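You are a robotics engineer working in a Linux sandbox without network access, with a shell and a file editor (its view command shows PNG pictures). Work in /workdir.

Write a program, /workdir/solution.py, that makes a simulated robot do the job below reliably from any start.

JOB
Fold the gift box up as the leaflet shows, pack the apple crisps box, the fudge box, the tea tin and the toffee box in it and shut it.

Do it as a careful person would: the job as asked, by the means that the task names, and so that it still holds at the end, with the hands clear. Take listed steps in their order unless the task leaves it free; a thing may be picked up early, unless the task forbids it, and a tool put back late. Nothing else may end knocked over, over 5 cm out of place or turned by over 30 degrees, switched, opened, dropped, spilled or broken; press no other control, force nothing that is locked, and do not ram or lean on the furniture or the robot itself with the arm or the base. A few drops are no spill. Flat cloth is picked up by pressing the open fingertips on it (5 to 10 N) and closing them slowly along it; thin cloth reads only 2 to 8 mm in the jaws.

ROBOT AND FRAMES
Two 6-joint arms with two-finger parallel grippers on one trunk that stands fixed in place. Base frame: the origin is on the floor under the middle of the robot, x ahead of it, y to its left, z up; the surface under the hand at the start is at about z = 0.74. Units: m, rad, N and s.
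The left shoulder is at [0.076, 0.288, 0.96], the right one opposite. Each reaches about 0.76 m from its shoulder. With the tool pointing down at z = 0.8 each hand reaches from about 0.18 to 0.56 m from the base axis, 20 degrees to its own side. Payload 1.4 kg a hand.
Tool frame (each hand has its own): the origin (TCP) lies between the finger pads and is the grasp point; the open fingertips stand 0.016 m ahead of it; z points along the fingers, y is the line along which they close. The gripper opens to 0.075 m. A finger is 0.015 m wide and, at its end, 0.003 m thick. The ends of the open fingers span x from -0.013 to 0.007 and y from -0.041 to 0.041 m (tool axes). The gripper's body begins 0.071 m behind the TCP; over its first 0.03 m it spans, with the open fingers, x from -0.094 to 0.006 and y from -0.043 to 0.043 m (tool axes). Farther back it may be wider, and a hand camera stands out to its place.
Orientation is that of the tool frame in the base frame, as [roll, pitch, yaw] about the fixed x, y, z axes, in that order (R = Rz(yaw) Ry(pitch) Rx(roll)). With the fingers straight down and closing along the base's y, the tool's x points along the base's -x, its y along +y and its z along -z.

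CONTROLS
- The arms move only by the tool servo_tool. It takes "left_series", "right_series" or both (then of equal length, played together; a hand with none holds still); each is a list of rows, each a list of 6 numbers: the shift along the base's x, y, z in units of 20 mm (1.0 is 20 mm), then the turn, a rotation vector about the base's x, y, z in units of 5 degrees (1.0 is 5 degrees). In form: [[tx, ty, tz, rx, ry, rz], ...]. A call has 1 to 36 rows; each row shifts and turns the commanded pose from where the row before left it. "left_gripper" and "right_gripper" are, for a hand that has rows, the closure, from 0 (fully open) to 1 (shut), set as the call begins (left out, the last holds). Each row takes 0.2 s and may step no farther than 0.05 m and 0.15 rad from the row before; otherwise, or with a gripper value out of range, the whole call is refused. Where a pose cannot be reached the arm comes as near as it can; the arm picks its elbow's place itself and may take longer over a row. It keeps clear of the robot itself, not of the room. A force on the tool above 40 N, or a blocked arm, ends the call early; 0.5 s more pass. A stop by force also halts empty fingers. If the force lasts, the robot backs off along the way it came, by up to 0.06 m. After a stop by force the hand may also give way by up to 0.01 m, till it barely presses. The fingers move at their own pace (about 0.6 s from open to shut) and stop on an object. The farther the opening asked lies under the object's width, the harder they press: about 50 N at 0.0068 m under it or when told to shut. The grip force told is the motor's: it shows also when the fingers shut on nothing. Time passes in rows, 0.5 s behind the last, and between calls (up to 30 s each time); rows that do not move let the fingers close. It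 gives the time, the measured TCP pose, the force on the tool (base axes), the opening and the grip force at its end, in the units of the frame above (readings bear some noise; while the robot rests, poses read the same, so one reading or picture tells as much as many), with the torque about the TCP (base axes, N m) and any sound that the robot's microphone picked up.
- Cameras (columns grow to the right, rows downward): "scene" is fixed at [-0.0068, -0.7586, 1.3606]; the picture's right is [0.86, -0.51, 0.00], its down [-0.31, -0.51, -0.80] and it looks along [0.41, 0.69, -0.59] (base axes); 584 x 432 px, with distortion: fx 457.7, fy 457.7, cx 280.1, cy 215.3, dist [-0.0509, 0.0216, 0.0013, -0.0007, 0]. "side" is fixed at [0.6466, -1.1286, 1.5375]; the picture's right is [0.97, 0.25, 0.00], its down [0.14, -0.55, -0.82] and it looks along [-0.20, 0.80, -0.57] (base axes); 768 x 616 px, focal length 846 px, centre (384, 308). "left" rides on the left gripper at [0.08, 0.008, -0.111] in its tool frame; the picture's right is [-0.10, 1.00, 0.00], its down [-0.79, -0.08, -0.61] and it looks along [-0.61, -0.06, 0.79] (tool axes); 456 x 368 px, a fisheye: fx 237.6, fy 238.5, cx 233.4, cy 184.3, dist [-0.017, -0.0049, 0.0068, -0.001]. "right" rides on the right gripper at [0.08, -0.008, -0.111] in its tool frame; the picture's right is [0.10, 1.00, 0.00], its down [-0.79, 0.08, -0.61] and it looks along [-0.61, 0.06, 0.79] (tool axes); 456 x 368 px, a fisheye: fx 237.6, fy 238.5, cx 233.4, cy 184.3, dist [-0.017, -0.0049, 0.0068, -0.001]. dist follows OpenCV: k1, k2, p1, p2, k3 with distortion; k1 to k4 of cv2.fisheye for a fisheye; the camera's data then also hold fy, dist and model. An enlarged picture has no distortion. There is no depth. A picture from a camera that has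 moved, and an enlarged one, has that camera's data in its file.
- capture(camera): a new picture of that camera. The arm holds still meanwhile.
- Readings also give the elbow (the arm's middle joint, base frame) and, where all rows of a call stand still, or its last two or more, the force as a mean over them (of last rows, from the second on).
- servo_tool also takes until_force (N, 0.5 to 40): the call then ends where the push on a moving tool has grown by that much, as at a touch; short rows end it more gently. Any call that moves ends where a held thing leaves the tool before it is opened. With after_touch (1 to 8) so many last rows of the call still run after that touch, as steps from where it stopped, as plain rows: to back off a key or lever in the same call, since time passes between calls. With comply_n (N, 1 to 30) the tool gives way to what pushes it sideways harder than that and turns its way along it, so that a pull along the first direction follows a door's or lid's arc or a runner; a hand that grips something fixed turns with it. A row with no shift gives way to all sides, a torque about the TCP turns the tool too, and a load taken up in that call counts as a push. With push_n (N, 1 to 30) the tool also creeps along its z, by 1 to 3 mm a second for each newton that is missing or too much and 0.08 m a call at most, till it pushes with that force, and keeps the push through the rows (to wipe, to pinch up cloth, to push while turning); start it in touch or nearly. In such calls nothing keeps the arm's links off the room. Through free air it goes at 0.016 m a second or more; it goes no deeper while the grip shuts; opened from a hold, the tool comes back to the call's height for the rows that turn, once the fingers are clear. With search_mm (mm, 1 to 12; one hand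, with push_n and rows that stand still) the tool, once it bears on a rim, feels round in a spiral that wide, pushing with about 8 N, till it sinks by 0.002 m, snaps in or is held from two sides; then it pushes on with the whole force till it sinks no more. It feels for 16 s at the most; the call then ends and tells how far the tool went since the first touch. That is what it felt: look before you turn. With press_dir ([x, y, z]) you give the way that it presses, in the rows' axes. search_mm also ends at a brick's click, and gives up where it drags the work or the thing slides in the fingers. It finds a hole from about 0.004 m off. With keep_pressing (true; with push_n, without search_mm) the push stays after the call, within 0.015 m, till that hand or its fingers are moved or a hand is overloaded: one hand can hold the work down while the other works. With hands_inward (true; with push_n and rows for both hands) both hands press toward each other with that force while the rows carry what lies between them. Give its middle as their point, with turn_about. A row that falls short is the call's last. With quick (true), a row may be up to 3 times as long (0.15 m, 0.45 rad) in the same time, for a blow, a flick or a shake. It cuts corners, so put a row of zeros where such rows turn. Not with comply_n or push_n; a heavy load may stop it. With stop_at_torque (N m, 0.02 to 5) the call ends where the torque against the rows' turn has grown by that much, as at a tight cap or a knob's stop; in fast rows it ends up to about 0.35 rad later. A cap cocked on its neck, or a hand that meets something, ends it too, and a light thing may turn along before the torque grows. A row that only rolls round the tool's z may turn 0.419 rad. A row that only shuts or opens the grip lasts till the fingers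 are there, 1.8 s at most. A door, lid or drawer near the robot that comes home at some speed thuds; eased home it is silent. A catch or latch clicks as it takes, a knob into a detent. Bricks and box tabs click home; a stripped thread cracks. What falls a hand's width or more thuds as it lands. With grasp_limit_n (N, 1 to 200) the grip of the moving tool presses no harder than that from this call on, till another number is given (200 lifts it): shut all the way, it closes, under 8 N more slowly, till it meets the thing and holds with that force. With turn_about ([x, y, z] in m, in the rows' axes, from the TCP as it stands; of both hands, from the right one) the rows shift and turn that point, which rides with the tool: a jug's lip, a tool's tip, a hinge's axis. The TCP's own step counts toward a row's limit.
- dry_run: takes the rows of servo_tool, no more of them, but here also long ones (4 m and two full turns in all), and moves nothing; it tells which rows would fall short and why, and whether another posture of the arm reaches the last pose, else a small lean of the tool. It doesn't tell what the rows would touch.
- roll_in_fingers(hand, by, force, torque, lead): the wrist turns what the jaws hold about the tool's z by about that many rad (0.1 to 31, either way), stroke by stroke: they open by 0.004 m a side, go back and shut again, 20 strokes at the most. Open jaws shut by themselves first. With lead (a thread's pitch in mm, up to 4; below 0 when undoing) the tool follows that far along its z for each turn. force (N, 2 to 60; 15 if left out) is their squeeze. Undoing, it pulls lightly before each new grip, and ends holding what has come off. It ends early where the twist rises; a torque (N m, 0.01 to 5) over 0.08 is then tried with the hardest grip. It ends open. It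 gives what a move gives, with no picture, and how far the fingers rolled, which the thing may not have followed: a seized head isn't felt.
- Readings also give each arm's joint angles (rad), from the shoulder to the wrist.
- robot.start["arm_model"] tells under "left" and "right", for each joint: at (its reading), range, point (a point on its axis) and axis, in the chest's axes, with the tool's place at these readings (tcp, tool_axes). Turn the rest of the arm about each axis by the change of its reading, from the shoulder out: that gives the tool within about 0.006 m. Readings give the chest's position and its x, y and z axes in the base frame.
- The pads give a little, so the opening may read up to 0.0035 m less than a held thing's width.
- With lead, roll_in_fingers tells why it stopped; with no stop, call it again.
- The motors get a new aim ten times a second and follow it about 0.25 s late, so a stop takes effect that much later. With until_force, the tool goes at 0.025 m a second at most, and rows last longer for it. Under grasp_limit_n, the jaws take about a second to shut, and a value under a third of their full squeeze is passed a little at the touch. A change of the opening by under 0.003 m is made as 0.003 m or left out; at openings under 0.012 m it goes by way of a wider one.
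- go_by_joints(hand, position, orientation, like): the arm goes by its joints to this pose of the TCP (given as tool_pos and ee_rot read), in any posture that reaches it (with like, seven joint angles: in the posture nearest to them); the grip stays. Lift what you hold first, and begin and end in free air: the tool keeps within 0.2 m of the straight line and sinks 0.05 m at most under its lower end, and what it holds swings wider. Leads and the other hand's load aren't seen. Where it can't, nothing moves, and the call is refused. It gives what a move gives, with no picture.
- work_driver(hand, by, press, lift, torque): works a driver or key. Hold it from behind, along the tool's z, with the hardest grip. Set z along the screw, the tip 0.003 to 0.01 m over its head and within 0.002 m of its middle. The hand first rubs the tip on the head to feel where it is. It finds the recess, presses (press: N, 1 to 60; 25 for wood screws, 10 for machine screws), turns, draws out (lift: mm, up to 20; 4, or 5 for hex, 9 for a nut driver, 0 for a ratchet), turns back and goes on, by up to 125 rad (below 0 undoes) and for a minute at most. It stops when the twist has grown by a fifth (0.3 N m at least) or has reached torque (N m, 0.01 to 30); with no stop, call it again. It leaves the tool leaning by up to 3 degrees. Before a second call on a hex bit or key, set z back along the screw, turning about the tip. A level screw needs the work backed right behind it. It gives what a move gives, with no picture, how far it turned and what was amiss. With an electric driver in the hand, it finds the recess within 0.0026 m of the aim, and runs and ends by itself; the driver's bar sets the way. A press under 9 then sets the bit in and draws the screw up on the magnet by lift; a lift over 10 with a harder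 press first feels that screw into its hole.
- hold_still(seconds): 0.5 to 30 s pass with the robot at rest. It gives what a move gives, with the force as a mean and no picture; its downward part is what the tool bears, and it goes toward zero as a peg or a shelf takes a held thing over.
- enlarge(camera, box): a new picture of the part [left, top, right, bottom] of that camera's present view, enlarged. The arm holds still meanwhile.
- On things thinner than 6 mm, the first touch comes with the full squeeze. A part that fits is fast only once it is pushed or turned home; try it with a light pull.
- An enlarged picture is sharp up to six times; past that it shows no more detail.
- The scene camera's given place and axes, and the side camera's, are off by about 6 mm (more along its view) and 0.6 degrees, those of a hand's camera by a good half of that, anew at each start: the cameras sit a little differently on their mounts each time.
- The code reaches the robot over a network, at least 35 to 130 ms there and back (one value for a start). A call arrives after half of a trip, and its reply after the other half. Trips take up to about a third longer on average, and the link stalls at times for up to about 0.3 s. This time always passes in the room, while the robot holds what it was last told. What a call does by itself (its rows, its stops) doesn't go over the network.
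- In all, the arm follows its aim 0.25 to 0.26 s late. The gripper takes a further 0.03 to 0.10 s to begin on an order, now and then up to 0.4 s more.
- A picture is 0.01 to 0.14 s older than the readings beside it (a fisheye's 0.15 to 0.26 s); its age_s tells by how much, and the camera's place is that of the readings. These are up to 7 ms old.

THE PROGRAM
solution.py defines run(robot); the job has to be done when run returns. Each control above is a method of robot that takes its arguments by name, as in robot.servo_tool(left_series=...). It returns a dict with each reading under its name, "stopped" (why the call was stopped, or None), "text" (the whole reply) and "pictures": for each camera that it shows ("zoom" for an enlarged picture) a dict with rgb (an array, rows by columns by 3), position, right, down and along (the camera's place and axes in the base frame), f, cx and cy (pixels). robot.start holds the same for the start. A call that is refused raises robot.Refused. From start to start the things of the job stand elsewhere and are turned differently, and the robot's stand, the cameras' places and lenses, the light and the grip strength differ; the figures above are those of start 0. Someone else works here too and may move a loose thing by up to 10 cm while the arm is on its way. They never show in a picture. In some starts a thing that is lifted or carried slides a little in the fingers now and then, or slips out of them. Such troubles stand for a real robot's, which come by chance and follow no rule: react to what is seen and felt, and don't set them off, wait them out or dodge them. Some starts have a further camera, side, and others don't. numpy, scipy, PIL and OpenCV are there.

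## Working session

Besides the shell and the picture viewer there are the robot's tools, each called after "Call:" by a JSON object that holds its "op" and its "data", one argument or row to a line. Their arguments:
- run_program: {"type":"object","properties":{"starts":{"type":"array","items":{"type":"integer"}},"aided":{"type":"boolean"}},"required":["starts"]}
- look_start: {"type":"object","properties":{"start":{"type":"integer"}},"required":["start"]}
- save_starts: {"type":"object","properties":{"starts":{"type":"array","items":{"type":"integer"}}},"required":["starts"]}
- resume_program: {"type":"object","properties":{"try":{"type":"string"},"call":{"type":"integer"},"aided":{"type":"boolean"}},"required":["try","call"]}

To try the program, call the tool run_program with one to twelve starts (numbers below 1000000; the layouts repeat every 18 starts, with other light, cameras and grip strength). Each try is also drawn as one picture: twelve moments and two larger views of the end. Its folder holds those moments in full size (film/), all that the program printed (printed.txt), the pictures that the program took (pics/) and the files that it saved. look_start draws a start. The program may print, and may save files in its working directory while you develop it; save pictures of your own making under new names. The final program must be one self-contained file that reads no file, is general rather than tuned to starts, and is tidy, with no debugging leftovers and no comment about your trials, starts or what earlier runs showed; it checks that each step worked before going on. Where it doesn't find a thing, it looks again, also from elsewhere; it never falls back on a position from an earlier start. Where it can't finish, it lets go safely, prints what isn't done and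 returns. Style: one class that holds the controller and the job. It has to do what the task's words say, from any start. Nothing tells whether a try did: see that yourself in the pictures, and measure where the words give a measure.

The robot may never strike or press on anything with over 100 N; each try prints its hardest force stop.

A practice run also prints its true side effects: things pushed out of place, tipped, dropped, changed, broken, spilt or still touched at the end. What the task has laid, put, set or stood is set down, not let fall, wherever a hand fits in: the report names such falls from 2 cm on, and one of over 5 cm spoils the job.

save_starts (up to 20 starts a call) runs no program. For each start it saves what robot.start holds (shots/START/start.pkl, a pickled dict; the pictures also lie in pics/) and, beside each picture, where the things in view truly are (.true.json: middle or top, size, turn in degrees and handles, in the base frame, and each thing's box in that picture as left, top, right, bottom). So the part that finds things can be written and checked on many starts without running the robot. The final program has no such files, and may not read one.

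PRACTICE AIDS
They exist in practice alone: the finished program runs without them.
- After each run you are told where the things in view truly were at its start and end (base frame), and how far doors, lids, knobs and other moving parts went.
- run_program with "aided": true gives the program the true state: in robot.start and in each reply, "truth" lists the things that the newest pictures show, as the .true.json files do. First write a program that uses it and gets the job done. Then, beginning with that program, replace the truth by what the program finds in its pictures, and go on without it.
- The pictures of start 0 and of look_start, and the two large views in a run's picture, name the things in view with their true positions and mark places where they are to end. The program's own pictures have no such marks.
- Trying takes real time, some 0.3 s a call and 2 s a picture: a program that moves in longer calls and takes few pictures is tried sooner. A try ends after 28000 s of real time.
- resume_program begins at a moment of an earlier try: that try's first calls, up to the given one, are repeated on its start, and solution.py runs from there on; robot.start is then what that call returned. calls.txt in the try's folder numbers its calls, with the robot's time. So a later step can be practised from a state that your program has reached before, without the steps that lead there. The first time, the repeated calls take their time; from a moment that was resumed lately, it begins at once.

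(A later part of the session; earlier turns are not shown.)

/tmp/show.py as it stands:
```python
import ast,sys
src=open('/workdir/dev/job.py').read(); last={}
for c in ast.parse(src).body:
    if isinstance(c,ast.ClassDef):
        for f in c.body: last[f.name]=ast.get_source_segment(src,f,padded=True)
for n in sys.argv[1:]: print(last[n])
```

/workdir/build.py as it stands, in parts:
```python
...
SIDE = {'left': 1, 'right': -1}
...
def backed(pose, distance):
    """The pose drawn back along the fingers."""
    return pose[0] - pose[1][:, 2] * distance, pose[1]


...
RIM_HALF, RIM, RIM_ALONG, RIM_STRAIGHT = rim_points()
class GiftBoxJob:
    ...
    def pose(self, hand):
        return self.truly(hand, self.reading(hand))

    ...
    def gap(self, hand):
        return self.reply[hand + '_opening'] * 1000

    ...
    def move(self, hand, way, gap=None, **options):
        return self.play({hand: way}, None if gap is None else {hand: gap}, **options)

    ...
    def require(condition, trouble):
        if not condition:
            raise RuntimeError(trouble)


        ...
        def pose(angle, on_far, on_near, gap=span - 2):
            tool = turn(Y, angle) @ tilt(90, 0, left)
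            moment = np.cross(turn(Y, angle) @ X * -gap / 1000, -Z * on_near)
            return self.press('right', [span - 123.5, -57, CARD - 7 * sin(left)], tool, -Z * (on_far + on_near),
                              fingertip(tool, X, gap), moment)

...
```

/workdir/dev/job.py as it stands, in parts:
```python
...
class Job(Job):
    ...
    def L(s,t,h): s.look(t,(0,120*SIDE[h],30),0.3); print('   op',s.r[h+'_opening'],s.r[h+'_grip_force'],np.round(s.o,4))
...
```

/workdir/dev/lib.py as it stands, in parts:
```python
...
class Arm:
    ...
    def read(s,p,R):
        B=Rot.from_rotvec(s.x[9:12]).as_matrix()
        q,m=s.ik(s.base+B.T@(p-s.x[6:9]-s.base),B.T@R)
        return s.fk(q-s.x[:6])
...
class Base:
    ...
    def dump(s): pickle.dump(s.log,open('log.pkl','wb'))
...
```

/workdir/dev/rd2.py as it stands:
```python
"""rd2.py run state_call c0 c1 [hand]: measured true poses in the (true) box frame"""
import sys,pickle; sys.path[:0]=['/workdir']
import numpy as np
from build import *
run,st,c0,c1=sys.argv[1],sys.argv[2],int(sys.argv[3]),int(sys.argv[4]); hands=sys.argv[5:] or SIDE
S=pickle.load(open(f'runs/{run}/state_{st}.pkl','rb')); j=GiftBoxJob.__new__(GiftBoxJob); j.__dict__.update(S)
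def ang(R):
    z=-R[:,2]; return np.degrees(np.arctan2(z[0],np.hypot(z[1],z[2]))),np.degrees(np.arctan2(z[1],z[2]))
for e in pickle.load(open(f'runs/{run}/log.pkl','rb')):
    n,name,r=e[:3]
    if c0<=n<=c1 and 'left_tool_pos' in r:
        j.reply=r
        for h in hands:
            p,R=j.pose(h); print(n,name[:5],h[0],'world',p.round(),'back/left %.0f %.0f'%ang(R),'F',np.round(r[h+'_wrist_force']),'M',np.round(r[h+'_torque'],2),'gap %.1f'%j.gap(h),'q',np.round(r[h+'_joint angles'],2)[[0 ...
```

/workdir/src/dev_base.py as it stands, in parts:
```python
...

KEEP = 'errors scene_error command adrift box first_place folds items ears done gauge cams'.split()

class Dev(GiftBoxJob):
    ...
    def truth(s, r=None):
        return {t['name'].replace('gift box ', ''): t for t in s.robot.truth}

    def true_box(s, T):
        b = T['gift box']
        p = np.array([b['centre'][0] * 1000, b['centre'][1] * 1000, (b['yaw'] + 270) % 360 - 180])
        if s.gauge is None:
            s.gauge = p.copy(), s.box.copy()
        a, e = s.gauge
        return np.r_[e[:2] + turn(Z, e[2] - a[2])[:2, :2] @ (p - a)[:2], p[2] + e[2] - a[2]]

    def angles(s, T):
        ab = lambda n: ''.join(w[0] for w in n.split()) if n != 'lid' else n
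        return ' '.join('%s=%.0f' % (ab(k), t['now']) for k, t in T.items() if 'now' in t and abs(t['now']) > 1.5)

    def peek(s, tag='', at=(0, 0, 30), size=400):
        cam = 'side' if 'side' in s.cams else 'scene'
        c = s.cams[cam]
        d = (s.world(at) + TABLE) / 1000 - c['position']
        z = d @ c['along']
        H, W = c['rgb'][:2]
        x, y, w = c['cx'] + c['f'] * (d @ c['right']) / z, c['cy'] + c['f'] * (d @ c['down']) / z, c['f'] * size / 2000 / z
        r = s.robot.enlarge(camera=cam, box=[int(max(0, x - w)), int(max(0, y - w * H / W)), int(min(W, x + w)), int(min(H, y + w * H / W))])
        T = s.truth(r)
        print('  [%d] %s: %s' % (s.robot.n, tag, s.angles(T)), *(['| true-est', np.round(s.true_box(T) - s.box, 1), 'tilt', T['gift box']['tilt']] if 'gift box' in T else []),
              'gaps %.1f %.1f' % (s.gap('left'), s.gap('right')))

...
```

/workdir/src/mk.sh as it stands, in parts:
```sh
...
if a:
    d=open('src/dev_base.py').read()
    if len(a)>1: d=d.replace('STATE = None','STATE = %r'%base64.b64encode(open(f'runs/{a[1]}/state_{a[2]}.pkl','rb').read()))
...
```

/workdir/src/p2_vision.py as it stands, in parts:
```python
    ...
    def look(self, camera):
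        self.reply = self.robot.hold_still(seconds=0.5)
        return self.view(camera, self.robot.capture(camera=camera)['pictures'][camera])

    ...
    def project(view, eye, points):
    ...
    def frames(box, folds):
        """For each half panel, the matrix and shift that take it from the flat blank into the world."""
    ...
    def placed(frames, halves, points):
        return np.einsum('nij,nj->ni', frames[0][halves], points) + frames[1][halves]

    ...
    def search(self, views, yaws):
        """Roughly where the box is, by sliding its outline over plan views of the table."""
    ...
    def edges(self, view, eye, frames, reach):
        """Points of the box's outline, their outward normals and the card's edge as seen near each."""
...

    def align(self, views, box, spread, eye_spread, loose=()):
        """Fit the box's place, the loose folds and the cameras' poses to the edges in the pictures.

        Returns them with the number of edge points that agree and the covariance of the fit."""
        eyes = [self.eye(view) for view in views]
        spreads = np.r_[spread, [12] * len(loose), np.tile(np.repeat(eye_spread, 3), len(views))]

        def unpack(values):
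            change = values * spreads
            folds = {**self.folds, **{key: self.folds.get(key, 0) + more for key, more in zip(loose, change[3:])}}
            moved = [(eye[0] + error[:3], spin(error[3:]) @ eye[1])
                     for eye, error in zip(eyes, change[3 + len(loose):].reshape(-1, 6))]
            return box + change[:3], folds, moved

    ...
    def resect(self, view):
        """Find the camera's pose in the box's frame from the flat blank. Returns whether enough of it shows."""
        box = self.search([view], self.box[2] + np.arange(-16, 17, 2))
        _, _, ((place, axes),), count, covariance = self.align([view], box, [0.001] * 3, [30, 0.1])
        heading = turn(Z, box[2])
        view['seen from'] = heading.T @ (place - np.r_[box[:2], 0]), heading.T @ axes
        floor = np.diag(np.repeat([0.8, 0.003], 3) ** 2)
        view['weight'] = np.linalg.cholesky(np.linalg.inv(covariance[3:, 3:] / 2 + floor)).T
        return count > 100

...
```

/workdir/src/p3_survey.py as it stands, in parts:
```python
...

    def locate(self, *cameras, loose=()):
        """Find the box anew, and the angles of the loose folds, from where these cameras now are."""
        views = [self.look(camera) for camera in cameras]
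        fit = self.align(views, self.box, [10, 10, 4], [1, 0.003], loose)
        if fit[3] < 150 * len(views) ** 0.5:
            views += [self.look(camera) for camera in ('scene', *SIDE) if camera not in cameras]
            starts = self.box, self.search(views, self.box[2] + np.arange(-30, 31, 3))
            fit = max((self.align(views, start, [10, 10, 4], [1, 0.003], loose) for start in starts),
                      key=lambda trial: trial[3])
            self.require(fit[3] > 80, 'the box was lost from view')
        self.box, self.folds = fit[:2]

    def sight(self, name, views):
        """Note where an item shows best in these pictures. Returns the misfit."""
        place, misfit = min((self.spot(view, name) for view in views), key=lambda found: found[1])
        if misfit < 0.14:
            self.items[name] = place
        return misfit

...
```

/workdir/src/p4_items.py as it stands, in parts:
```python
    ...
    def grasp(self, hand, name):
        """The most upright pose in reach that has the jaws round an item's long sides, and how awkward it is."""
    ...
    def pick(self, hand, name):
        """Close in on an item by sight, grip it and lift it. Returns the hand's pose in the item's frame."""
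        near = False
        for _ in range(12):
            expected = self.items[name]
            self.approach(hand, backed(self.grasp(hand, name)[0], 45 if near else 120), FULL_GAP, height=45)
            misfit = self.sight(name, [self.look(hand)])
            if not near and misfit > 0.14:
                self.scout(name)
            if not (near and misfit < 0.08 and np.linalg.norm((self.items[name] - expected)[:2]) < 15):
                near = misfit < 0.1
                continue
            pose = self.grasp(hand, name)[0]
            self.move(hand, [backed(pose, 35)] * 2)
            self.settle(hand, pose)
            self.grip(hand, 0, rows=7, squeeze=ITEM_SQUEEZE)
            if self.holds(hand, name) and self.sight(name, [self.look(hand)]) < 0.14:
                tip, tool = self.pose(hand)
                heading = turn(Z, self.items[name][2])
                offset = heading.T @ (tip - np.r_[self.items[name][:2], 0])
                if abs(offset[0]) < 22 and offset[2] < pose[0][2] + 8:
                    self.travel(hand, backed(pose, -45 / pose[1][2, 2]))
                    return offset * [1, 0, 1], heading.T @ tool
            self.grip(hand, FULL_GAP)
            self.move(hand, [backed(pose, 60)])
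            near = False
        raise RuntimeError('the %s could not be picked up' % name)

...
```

```bash
cd /workdir && python3 /tmp/show.py pack wing_pose wings leave_wing doorstop shut via bear pose turned tip; sed -n '/^def run/,$p' runs/086*/solution.py; grep -n '^MID\|^ev\|^def ev\|^def tilt' dev/job.py dev/lib.py; cut -c1-170 runs/086_start0/printed.txt | grep -v '^   op' | head -60; python3 -c "
import sys; sys.path.insert(0,'dev')
from lay import L
print([(k,[round(x*1000) for x in L[k][0][:2]],round(L[k][0][2])) for k in range(18)])"
```

```text
    def pack(s,name,h,u,v,lean):
        g=SIDE[h]; A=s.arm[h]; c0=np.zeros(3)
        for k in range(3):
            s.snap('side'); t=s.T[name]; c=np.array(t['centre']); L,Wd,H=t['size']; best=None
            if np.linalg.norm(c-c0)<0.003: break
            c0=c
            for yaw in(t['yaw'],t['yaw']+180):
                R=down(rad(yaw)); p=np.r_[c[:2],0.74+H-0.014]; p,R=A.tame(p+UP*0.016,R); m=min(A.slack(p,R)[[5,11]].min(),0.3)+0.1*cos(yaw+90*g)
                if best is None or m>best[0]: best=(m,yaw,p,R)
            _,yaw,p,R=best
            if k==0: s.to(h,(s.o+s.Q@[0.0,0.33*g,0.15],R),high=0.88); s.to(h,(p+s.Q@[0,0.15*g,0.07],R),high=0.85)
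            s.to(h,(p+0.07*UP,R),grip=0.1,high=0.84)
        s.sync(h); s.via(h,[(p,R)]*2,step=0.015); s.grip(h,1,n=6,grasp_limit_n=8); print(name,'op',s.r[h+'_opening'],s.r[h+'_grip_force'],A.tamed)
        p,R=s.meas(h); Ri=rot(UP,rad(yaw)); rel=(Ri.T@(p-c),Ri.T@R)
        def P(z,u=u,v=v):
            Rb=s.Q@rot([0,1,0],rad(lean))@rot(UP,rad(-90*g)); cz=3+H*500*cos(lean)+Wd*500*abs(sin(lean))+z
            return s.o+s.Q@np.array([u,v,cz])/1000+Rb@rel[0],Rb@rel[1]
        b=s.Q.T@(p-s.o)*1000; s.via(h,[(p+0.06*UP,R),(s.o+s.Q@np.array([b[0],g*max(330,g*b[1]),100])/1000,R)],step=0.03)
        s.to(h,P(80,-30,310*g),high=0.84); s.via(h,[P(80,-30),P(80,u-15),P(80,u-15)],step=0.03); s.sync(h); s.via(h,[P(40,u-3),P(10),P(-1),P(-1)],step=0.012); s.tell('down',h); s.look('down')
        s.grip(h,1-(Wd*1000+7)/75,n=3); s.look('open'); p,R=s.cmd[h]; s.via(h,[(p-R[:,2]*0.09,R),P(90,-30),P(90,-30,300*g)],step=0.025); s.snap('side'); t=s.T[name]; b=s.T['gift box']; s.frame(*b['centre'][:2],rad(b['yaw']+90)); print(name,np.round(s.Q.T@(t['centre']-s.o)*1000),t['yaw']-b['yaw'],t['tilt'],b['centre'])
    def wing_pose(s,h,a,th=0,back=0,d=(0,0,0),lean=26):
        g=SIDE[h]; R=tilt(0,back=-lean); p=s.pose(np.array([61.5-44,92.5*g,64.7+83])-R[:,2]*back+np.multiply(d,[1,g,1]),R)
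        return s.lid_pose(s.turned(p,[61.5,92.5*g,0],[0,0,1],(a-90)*g),th)
    def wings(s,top=54,goal=(.435,0,0)):
        P=s.wing_pose
        for h in SIDE: s.to(h,P(h,0,0,60),grip=0.5); s.sync(h)
        s.play({h:s.line(s.cmd[h],P(h,0),0.015)+[P(h,0)] for h in SIDE}); s.play({h:[P(h,0)]*5 for h in SIDE},{h:1 for h in SIDE},grasp_limit_n=200); print(s.r['left_opening'],s.r['right_opening'])
        a0=np.array([*s.o[:2],s.yaw]); paths={h:[] for h in SIDE}
        for t in (*np.linspace(0,1,17)[1:],1):
            s.frame(*(a0+(np.array(goal)-a0)*t))
            for h in SIDE: paths[h].append(s.bear(h,P(h,94*t),[0,0,0]))
        s.play(paths); s.look('folded',(30,0,100),0.4)
        s.play({h:[s.bear(h,P(h,94,t),[0,0,-2],[0,-0.15,0]) for t in(*range(4,top+1,4),top,top)] for h in SIDE}); s.look('tilted',(30,0,100),0.4)
        for h in SIDE: s.tell('tilt',h); print(s.tip(h,(0,0,-84)))
    def leave_wing(s,h,top=54):
        P=s.wing_pose; s.play({h:[P(h,92,top)]*3},{h:0.87}); s.via(h,[P(h,92,top,0,d) for d in((0,0,14),(-2,0,27),(-2,0,27),(-2,30,28),(0,70,28))],step=0.015); s.look('left wing',(30,0,100),0.4)
    def doorstop(s,h):
        Q=lambda d,F=(0,0):s.W(h,np.array([86,63])+d*ev(36),54,0,F,U=-51)
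        s.via(h,[Q(70)]*2,step=0.025,grip=1); s.sync(h); s.via(h,[Q(20),Q(0),Q(0),Q(0,(0,-10)),Q(0,(0,-10))],step=0.012); s.tell('stop',h); s.look('stop',(0,0,100),0.4); s.Qs=Q
    def shut(s,h,th=54):
        g=SIDE[h]; o=OTHER[h]; D=lambda a:np.array([-sin(a),cos(a)]); X=lambda q,v=55:[q[0],v*g,q[1]+2.5]
        def T(lean): return rot([0,1,0],rad(-lean))@tilt(-90*g,side=22*g)
        apex=lambda th:np.array([61.5,64.7])+119.4*D(th)
        front=lambda f,th,r=36:apex(th)+r*D(th+f)+1.5*D(th+f-90); rear=lambda th:apex(th)-36*D(th)+1.5*D(th-90)
        def one(f,N,up=0,th=th,v=55): R=T(2); return s.push(h,X(front(f,th,38)+[0,up],v),R,[0,0,-N],pad(R,[-1,0,0],64))
        def both(f,N,th=th): return s.push(h,X((front(f,th)+rear(th))/2),T(th+f/2-90),[0,0,-N])
        gap=lambda f:1-np.linalg.norm(front(f,th)-rear(th))/75
        s.leave_wing(h,51); p,R=s.cmd[h]; s.via(h,[(p+0.06*UP+s.Q@[0,0.02*g,0],R)],step=0.03)
        s.to(h,one(0,0,40,v=180),grip=1-64/75); s.via(h,[one(0,0,40)]*2,step=0.03); s.sync(h); s.via(h,[one(0,1.5,th=49)]*2,step=0.012); s.look('B holds',(0,0,100),0.4)
        s.leave_wing(o,51); s.doorstop(o)
        s.via(h,[one(f,5) for f in(0,15,30,45,60,60)],step=0.012); s.look(60,(0,0,100),0.4)
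        for f in(72,86,100,116):
            s.via(h,[both(f,7)]*3,grip=gap(f),step=0.012); s.look(f,(0,0,100),0.4)
        s.via(h,[both(116,3)]*2); s.via(o,[s.Qs(0),s.Qs(70)],step=0.02); s.look('alone',(0,0,100),0.4)
        for t in(60,66,72): s.via(h,[both(116,4,t)]*2,step=0.008); s.look('t%d'%t,(0,0,60),0.3)
        def press(th,lean,gap,N): R=T(lean); return s.push(h,X(rear(th)),R,[0,0,-N],pad(R,[1,0,0],gap))
        s.via(h,[press(73,25,42,4)]); s.via(h,[press(75,10,60,4)]*2,grip=0.2); s.look('opened',(0,0,60),0.3)
        s.via(h,[press(t,10,60,4) for t in(80,85,90)]+[press(90,10,60,10)]*3); s.look('pressed',(0,0,60),0.3)
        p,R=press(90,10,60,0); s.via(h,[(p,R),(p+0.07*UP,R)],step=0.02); s.look('done',(0,0,60),0.3); s.grip(h,0,n=20); s.look('done',(0,0,60),0.3)
def run(robot,cal=CAL0):
    s=Job(robot,cal); s.resume(.392,-.042,11)
    try: s.reframe(); s.wings(51); s.reframe(); s.shut('right')
    finally: s.dump()
dev/job.py:3:MID=np.array([0,0,16.]); OTHER={'left':'right','right':'left'}; SIDE={'left':1,'right':-1}
dev/job.py:4:def tilt(body,back=0,side=0):
dev/job.py:285:def ev(a): return np.array([cos(a),sin(a)])
0.002 0.002
610.9 folded rwt=81 rlw=95 row=90 riw=98 llw=92 rbe=90 lwt=82 tf=-4 liw=97 | box [0.431, -0.006, 0.742] 0.0 0
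614.4 tilted rwt=81 rlw=95 rfe=90 row=90 riw=98 llw=94 rbe=90 lwt=82 low=90 liw=97 | box [0.438, -0.004, 0.742] -1.0 0
tilt l cmd [-34.3  92.8  74.5] is [-30.3  86.3  85.3] F [ 0.5 -0.3  3. ]
[-127.8   84.4  107.7]
tilt r cmd [-34.3 -92.8  74.5] is [-29.8 -92.4  81.9] F [ 0.6 -0.4  1.8]
[-127.   -88.4  104.8]
618.2 left wing rwt=81 rlw=88 rfe=90 llw=94 lwt=82 low=90 lbe=90 lid=50 liw=97 fw=90 | box [0.439, -0.003, 0.742] 0.0 0
627.8 B holds rwt=81 rlw=88 llw=94 lwt=82 low=90 lbe=90 lid=50 liw=97 fw=90 | box [0.439, -0.003, 0.742] 0.0 0
631.5 left wing rwt=81 rlw=88 riw=98 llw=88 lwt=82 low=90 lbe=90 lid=48 liw=97 | box [0.437, -0.005, 0.742] -1.0 0
stop l cmd [-66.4 106.7  23.1] is [-43.4  90.   62.6] F [0.2 0.5 8.7]
638.8 stop rwt=81 rlw=88 llw=88 lwt=82 low=90 lbe=90 lid=48 liw=97 fw=90 | box [0.437, -0.006, 0.742] -1.0 0
640.8 60 rwt=81 rlw=88 llw=88 lwt=86 low=90 lbe=90 lid=50 tf=56 liw=94 fw=90 | box [0.437, -0.006, 0.742] -1.0 1
642.3 72 rwt=81 rlw=88 llw=88 lwt=87 low=90 lbe=90 lid=50 tf=70 liw=92 fw=90 | box [0.437, -0.005, 0.742] -1.0 0
643.6 86 rwt=81 rlw=88 llw=88 lwt=87 low=90 lbe=90 lid=50 tf=83 liw=92 fw=90 | box [0.436, -0.006, 0.741] -1.0 0
644.9 100 rwt=81 rlw=88 rfe=90 llw=89 lwt=88 low=90 lbe=90 lid=50 tf=97 liw=92 | box [0.436, -0.006, 0.741] -1.0 0
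646.1 116 rwt=81 rlw=88 rfe=90 llw=89 lwt=88 low=90 lbe=90 lid=50 tf=114 liw=92 | box [0.436, -0.006, 0.741] -2.0 0
649.6 alone rwt=81 rlw=88 rfe=90 row=90 riw=98 llw=88 lwt=88 low=90 lid=50 tf=114 | box [0.436, -0.005, 0.741] -1.0 0
651.1 t60 rwt=81 rlw=88 rfe=90 row=90 riw=98 llw=88 lwt=88 lid=65 tf=107 fw=90 | box [0.437, -0.005, 0.741] -1.0 0
652.4 t66 rwt=81 rlw=89 rfe=90 row=90 riw=98 llw=89 lwt=88 lid=72 tf=105 fw=90 | box [0.437, -0.005, 0.741] -1.0 0
654.1 t72 rwt=81 rlw=89 rfe=90 row=90 riw=98 llw=89 lwt=88 lid=75 tf=102 fw=90 | box [0.443, -0.005, 0.741] -1.0 0
657.3 opened rwt=81 rlw=89 rfe=90 row=90 riw=98 llw=89 lwt=88 lid=78 tf=99 fw=89 | box [0.439, -0.007, 0.741] -2.0 0
659.8 pressed rwt=81 rlw=89 rfe=90 row=90 riw=98 rbe=90 lwt=88 lid=91 tf=88 fw=89 | box [0.438, -0.007, 0.741] -2.0 0
661.9 done rwt=81 rlw=89 rfe=90 llw=89 lwt=88 low=90 lid=91 liw=92 fw=89 lfe=90 | box [0.438, -0.007, 0.741] -2.0 0
666.8 done rwt=81 rlw=89 rfe=90 llw=89 lwt=88 low=90 lid=91 tf=88 liw=92 fw=89 | box [0.438, -0.007, 0.741] -2.0 0
[(0, [342, -112], 16), (1, [353, 136], -16), (2, [318, -43], 31), (3, [404, -202], 30), (4, [426, -54], 34), (5, [304, -66], -29), (6, [388, -132], 26), (7, [268, 26], 11), (8, [264, -56], 14), (9, [441, -57], 20), (10, [450, -113], 1), (11, [311, -88], -7), (12, [255, 20], -5), (13, [403, -163], 21), (14, [270, 69], -13), (15, [427, 19], -9), (16, [248, 49], 21), (17, [305, 53], -4)]Traceback (most recent call last):
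  File "/tmp/show.py", line 6, in <module>
    for n in sys.argv[1:]: print(last[n])
                                 ~~~~^^^
KeyError: 'via'
```

```bash
cd /workdir
python3 - <<'E'
import re
def sub(f,a,b,n=1):
    s=open(f).read(); assert s.count(a)>=1,(f,a); open(f,'w').write(s.replace(a,b))
f='src/p2_vision.py'
sub(f,'def align(self, views, box, spread, eye_spread, loose=()):','def align(self, views, box, start, spread, eye_spread, loose=()):')
sub(f,"""            folds = {**self.folds, **{key: self.folds.get(key, 0) + more for key, more in zip(loose, change[3:])}}
""","""            folds = {**start, **{key: start.get(key, 0) + more for key, more in zip(loose, change[3:])}}
""")
sub(f,"self.align([view], box, [0.001] * 3, [30, 0.1])","self.align([view], box, {}, [0.001] * 3, [30, 0.1])")
f='src/p3_survey.py'
s=open(f).read(); a=s.index('    def locate('); b=s.index('    def sight(')
s=s[:a]+'''    def locate(self, *cameras, loose=()):
        """Find the box anew, and the angles of the loose folds, from where these cameras now are."""
        def best(boxes):
            starts = [{**self.folds, **{key: self.folds.get(key, 0) + more for key in loose}}
                      for more in ((0, -14, 14, -28) if loose else (0,))]
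            return max((self.align(views, box, start, [10, 10, 4], [1, 0.003], loose)
                        for box in boxes for start in starts), key=lambda trial: trial[3])

        views = [self.look(camera) for camera in cameras]
        fit = best([self.box])
        if fit[3] < 85:
            views += [self.look(camera) for camera in ('scene', *SIDE) if camera not in cameras]
            fit = best([self.box, self.search(views, self.box[2] + np.arange(-30, 31, 3))])
            self.require(fit[3] > 70, 'the box was lost from view')
        #D self.report(views, fit, loose)
        self.box, self.folds = fit[:2]

'''+s[b:]
open(f,'w').write(s)
f='src/dev_base.py'
s=open(f).read(); a=s.index('    def align('); b=s.index('    def sight(')
s=s[:a]+'''    def report(s, views, f, loose):
        sd = np.sqrt(np.diag(f[4]))
        T = s.truth()
        print('  [%d] fit' % s.robot.n, ''.join(v['camera'][0] for v in views), 'n', f[3], '%.0f %.0f %.1f' % tuple(f[0]), 'moved %.0f %.0f %.1f' % tuple(f[0] - s.box),
              ' '.join('%s=%.0f(%.0f)' % (k if type(k) is str else k[0] + '%+d' % k[1], f[1][k], e) for k, e in zip(loose, sd[3:])),
              *(['| err %.1f %.1f %.1f' % tuple(s.true_box(T) - f[0]), s.angles(T)] if 'gift box' in T else []))
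        for v, e in zip(views, f[2]):
            im = np.ascontiguousarray(v['rgb'].copy())
            fr = s.frames(f[0], f[1])
            for pts, col in ((s.project(v, e, s.placed(fr, RIM_HALF, RIM))[::2], (255, 0, 255)), (s.edges(v, e, fr, 3)[3], (0, 255, 0))):
                for q in pts:
                    if abs(q).max() < 2000:
                        cv2.circle(im, (int(q[0] + .5), int(q[1] + .5)), 0, col, -1)
            cv2.imwrite('fit_%03d_%s.png' % (s.robot.n, v['camera']), im[..., ::-1])
        pickle.dump(([{k: x for k, x in v.items() if k not in ('colour', 'light', 'tint')} for v in views], s.box, s.folds, loose), open('views_%03d.pkl' % s.robot.n, 'wb'))

'''+s[b:]
s=s.replace("""        print('  [%d] %s: %s' % (s.robot.n, tag, s.angles(T)), *(['| true-est', np.round(s.true_box(T) - s.box, 1), 'tilt', T['gift box']['tilt']] if 'gift box' in T else []),
              'gaps %.1f %.1f' % (s.gap('left'), s.gap('right')))""","""        print('  [%d] %s: %s' % (s.robot.n, tag, s.angles(T)), *(['| err %.0f %.0f %.1f' % tuple(s.true_box(T) - s.box), 'tilt', T['gift box']['tilt']] if 'gift box' in T else []),
              'gaps %.1f %.1f' % (s.gap('left'), s.gap('right')))
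        cv2.imwrite('peek_%03d.jpg' % s.robot.n, list(r['pictures'].values())[0]['rgb'][..., ::-1])""")
s=s.replace("cam = 'side' if 'side' in s.cams else 'scene'","cam = 'side' if 'side' in s.cams else 'scene'")
s=s.replace("done gauge cams'","done gauge cams anchor'")
open(f,'w').write(s)
f='src/p4_items.py'
sub(f,"if abs(offset[0]) < 22 and offset[2] < pose[0][2] + 8:","if abs(offset[0]) < (32 if awkward > 0.8 else 14) and offset[2] < pose[0][2] + 10:")
sub(f,"""            pose = self.grasp(hand, name)[0]
            self.move(hand, [backed(pose, 35)] * 2)""","""            pose, awkward = self.grasp(hand, name)
            self.move(hand, [backed(pose, 35)] * 2)""")
E
grep -n "sight\|!!" runs/089_start10/printed.txt | cut -c1-170 | tail -32
```

```text
3:  [80] sight apple crisps box misfit 0.030 [630. 340.  84.] true [0.632, 0.336, 0.755] 84.0 0 gaps 75.0 75.0
4:  [80] sight fudge box misfit 0.024 [502. 210.  -7.] true [0.504, 0.205, 0.753] -9.0 0 gaps 75.0 75.0
5:  [80] sight tea tin misfit 0.035 [ 448. -409.  145.] true [0.453, -0.414, 0.756] 147.0 0 gaps 75.0 75.0
6:  [80] sight toffee box misfit 0.026 [ 731. -489.  135.] true [0.737, -0.493, 0.752] -46.0 0 gaps 75.0 75.0
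9:  [84] sight apple crisps box misfit 0.021 [632. 342.  83.] true [0.632, 0.336, 0.755] 84.0 0 gaps 75.0 75.0
10:  [87] sight apple crisps box misfit 0.013 [631. 342.  83.] true [0.632, 0.336, 0.755] 84.0 0 gaps 75.0 75.0
11:  [93] sight apple crisps box misfit 0.027 [632. 340.  66.] true [0.633, 0.334, 0.756] 68.0 2 gaps 44.7 75.0
12:  [101] sight apple crisps box misfit 0.018 [388. 446. 126.] true [0.392, 0.439, 0.755] -53.0 0 gaps 74.7 75.0
13:  [104] sight fudge box misfit 0.018 [501. 211. 170.] true [0.504, 0.205, 0.753] -9.0 0 gaps 74.7 75.0
14:  [107] sight fudge box misfit 0.013 [501. 211. 170.] true [0.504, 0.205, 0.753] -9.0 0 gaps 74.7 75.0
15:  [113] sight fudge box misfit 0.018 [500. 212. 169.] true [0.504, 0.206, 0.753] -9.0 0 gaps 40.8 75.0
16:  [120] sight fudge box misfit 0.015 [493. 475. 126.] true [0.495, 0.467, 0.753] 126.0 0 gaps 74.7 75.0
17:  [125] sight tea tin misfit 0.037 [ 449. -413.  146.] true [0.453, -0.414, 0.756] 147.0 0 gaps 74.7 75.0
18:  [128] sight tea tin misfit 0.037 [ 449. -412.  147.] true [0.453, -0.414, 0.756] 147.0 0 gaps 74.7 75.0
19:  [134] sight tea tin misfit 0.039 [ 448. -411.  -32.] true [0.453, -0.414, 0.756] 147.0 0 gaps 74.7 43.8
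20:  [141] sight tea tin misfit 0.031 [ 388. -444.   53.] true [0.393, -0.444, 0.756] -126.0 0 gaps 74.7 74.7
21:  [144] sight toffee box misfit 0.047 [ 737. -493.  131.] true [0.737, -0.493, 0.752] -46.0 0 gaps 74.7 74.7
22:  [147] sight toffee box misfit 0.022 [ 741. -496.  134.] true [0.737, -0.493, 0.752] -46.0 0 gaps 74.7 74.7
23:  [153] sight toffee box misfit 0.017 [ 757. -497.  151.] true [0.745, -0.495, 0.752] -31.0 0 gaps 74.7 43.8
24:  [158] sight toffee box misfit 0.064 [ 747. -497.  154.] true [0.745, -0.495, 0.752] -31.0 0 gaps 74.7 75.0
25:  [161] sight toffee box misfit 0.013 [ 750. -498.  149.] true [0.745, -0.495, 0.752] -31.0 0 gaps 74.7 75.0
26:  [169] sight toffee box misfit 0.047 [ 779. -469.  131.] true [0.775, -0.467, 0.752] -47.0 0 gaps 74.7 75.0
```

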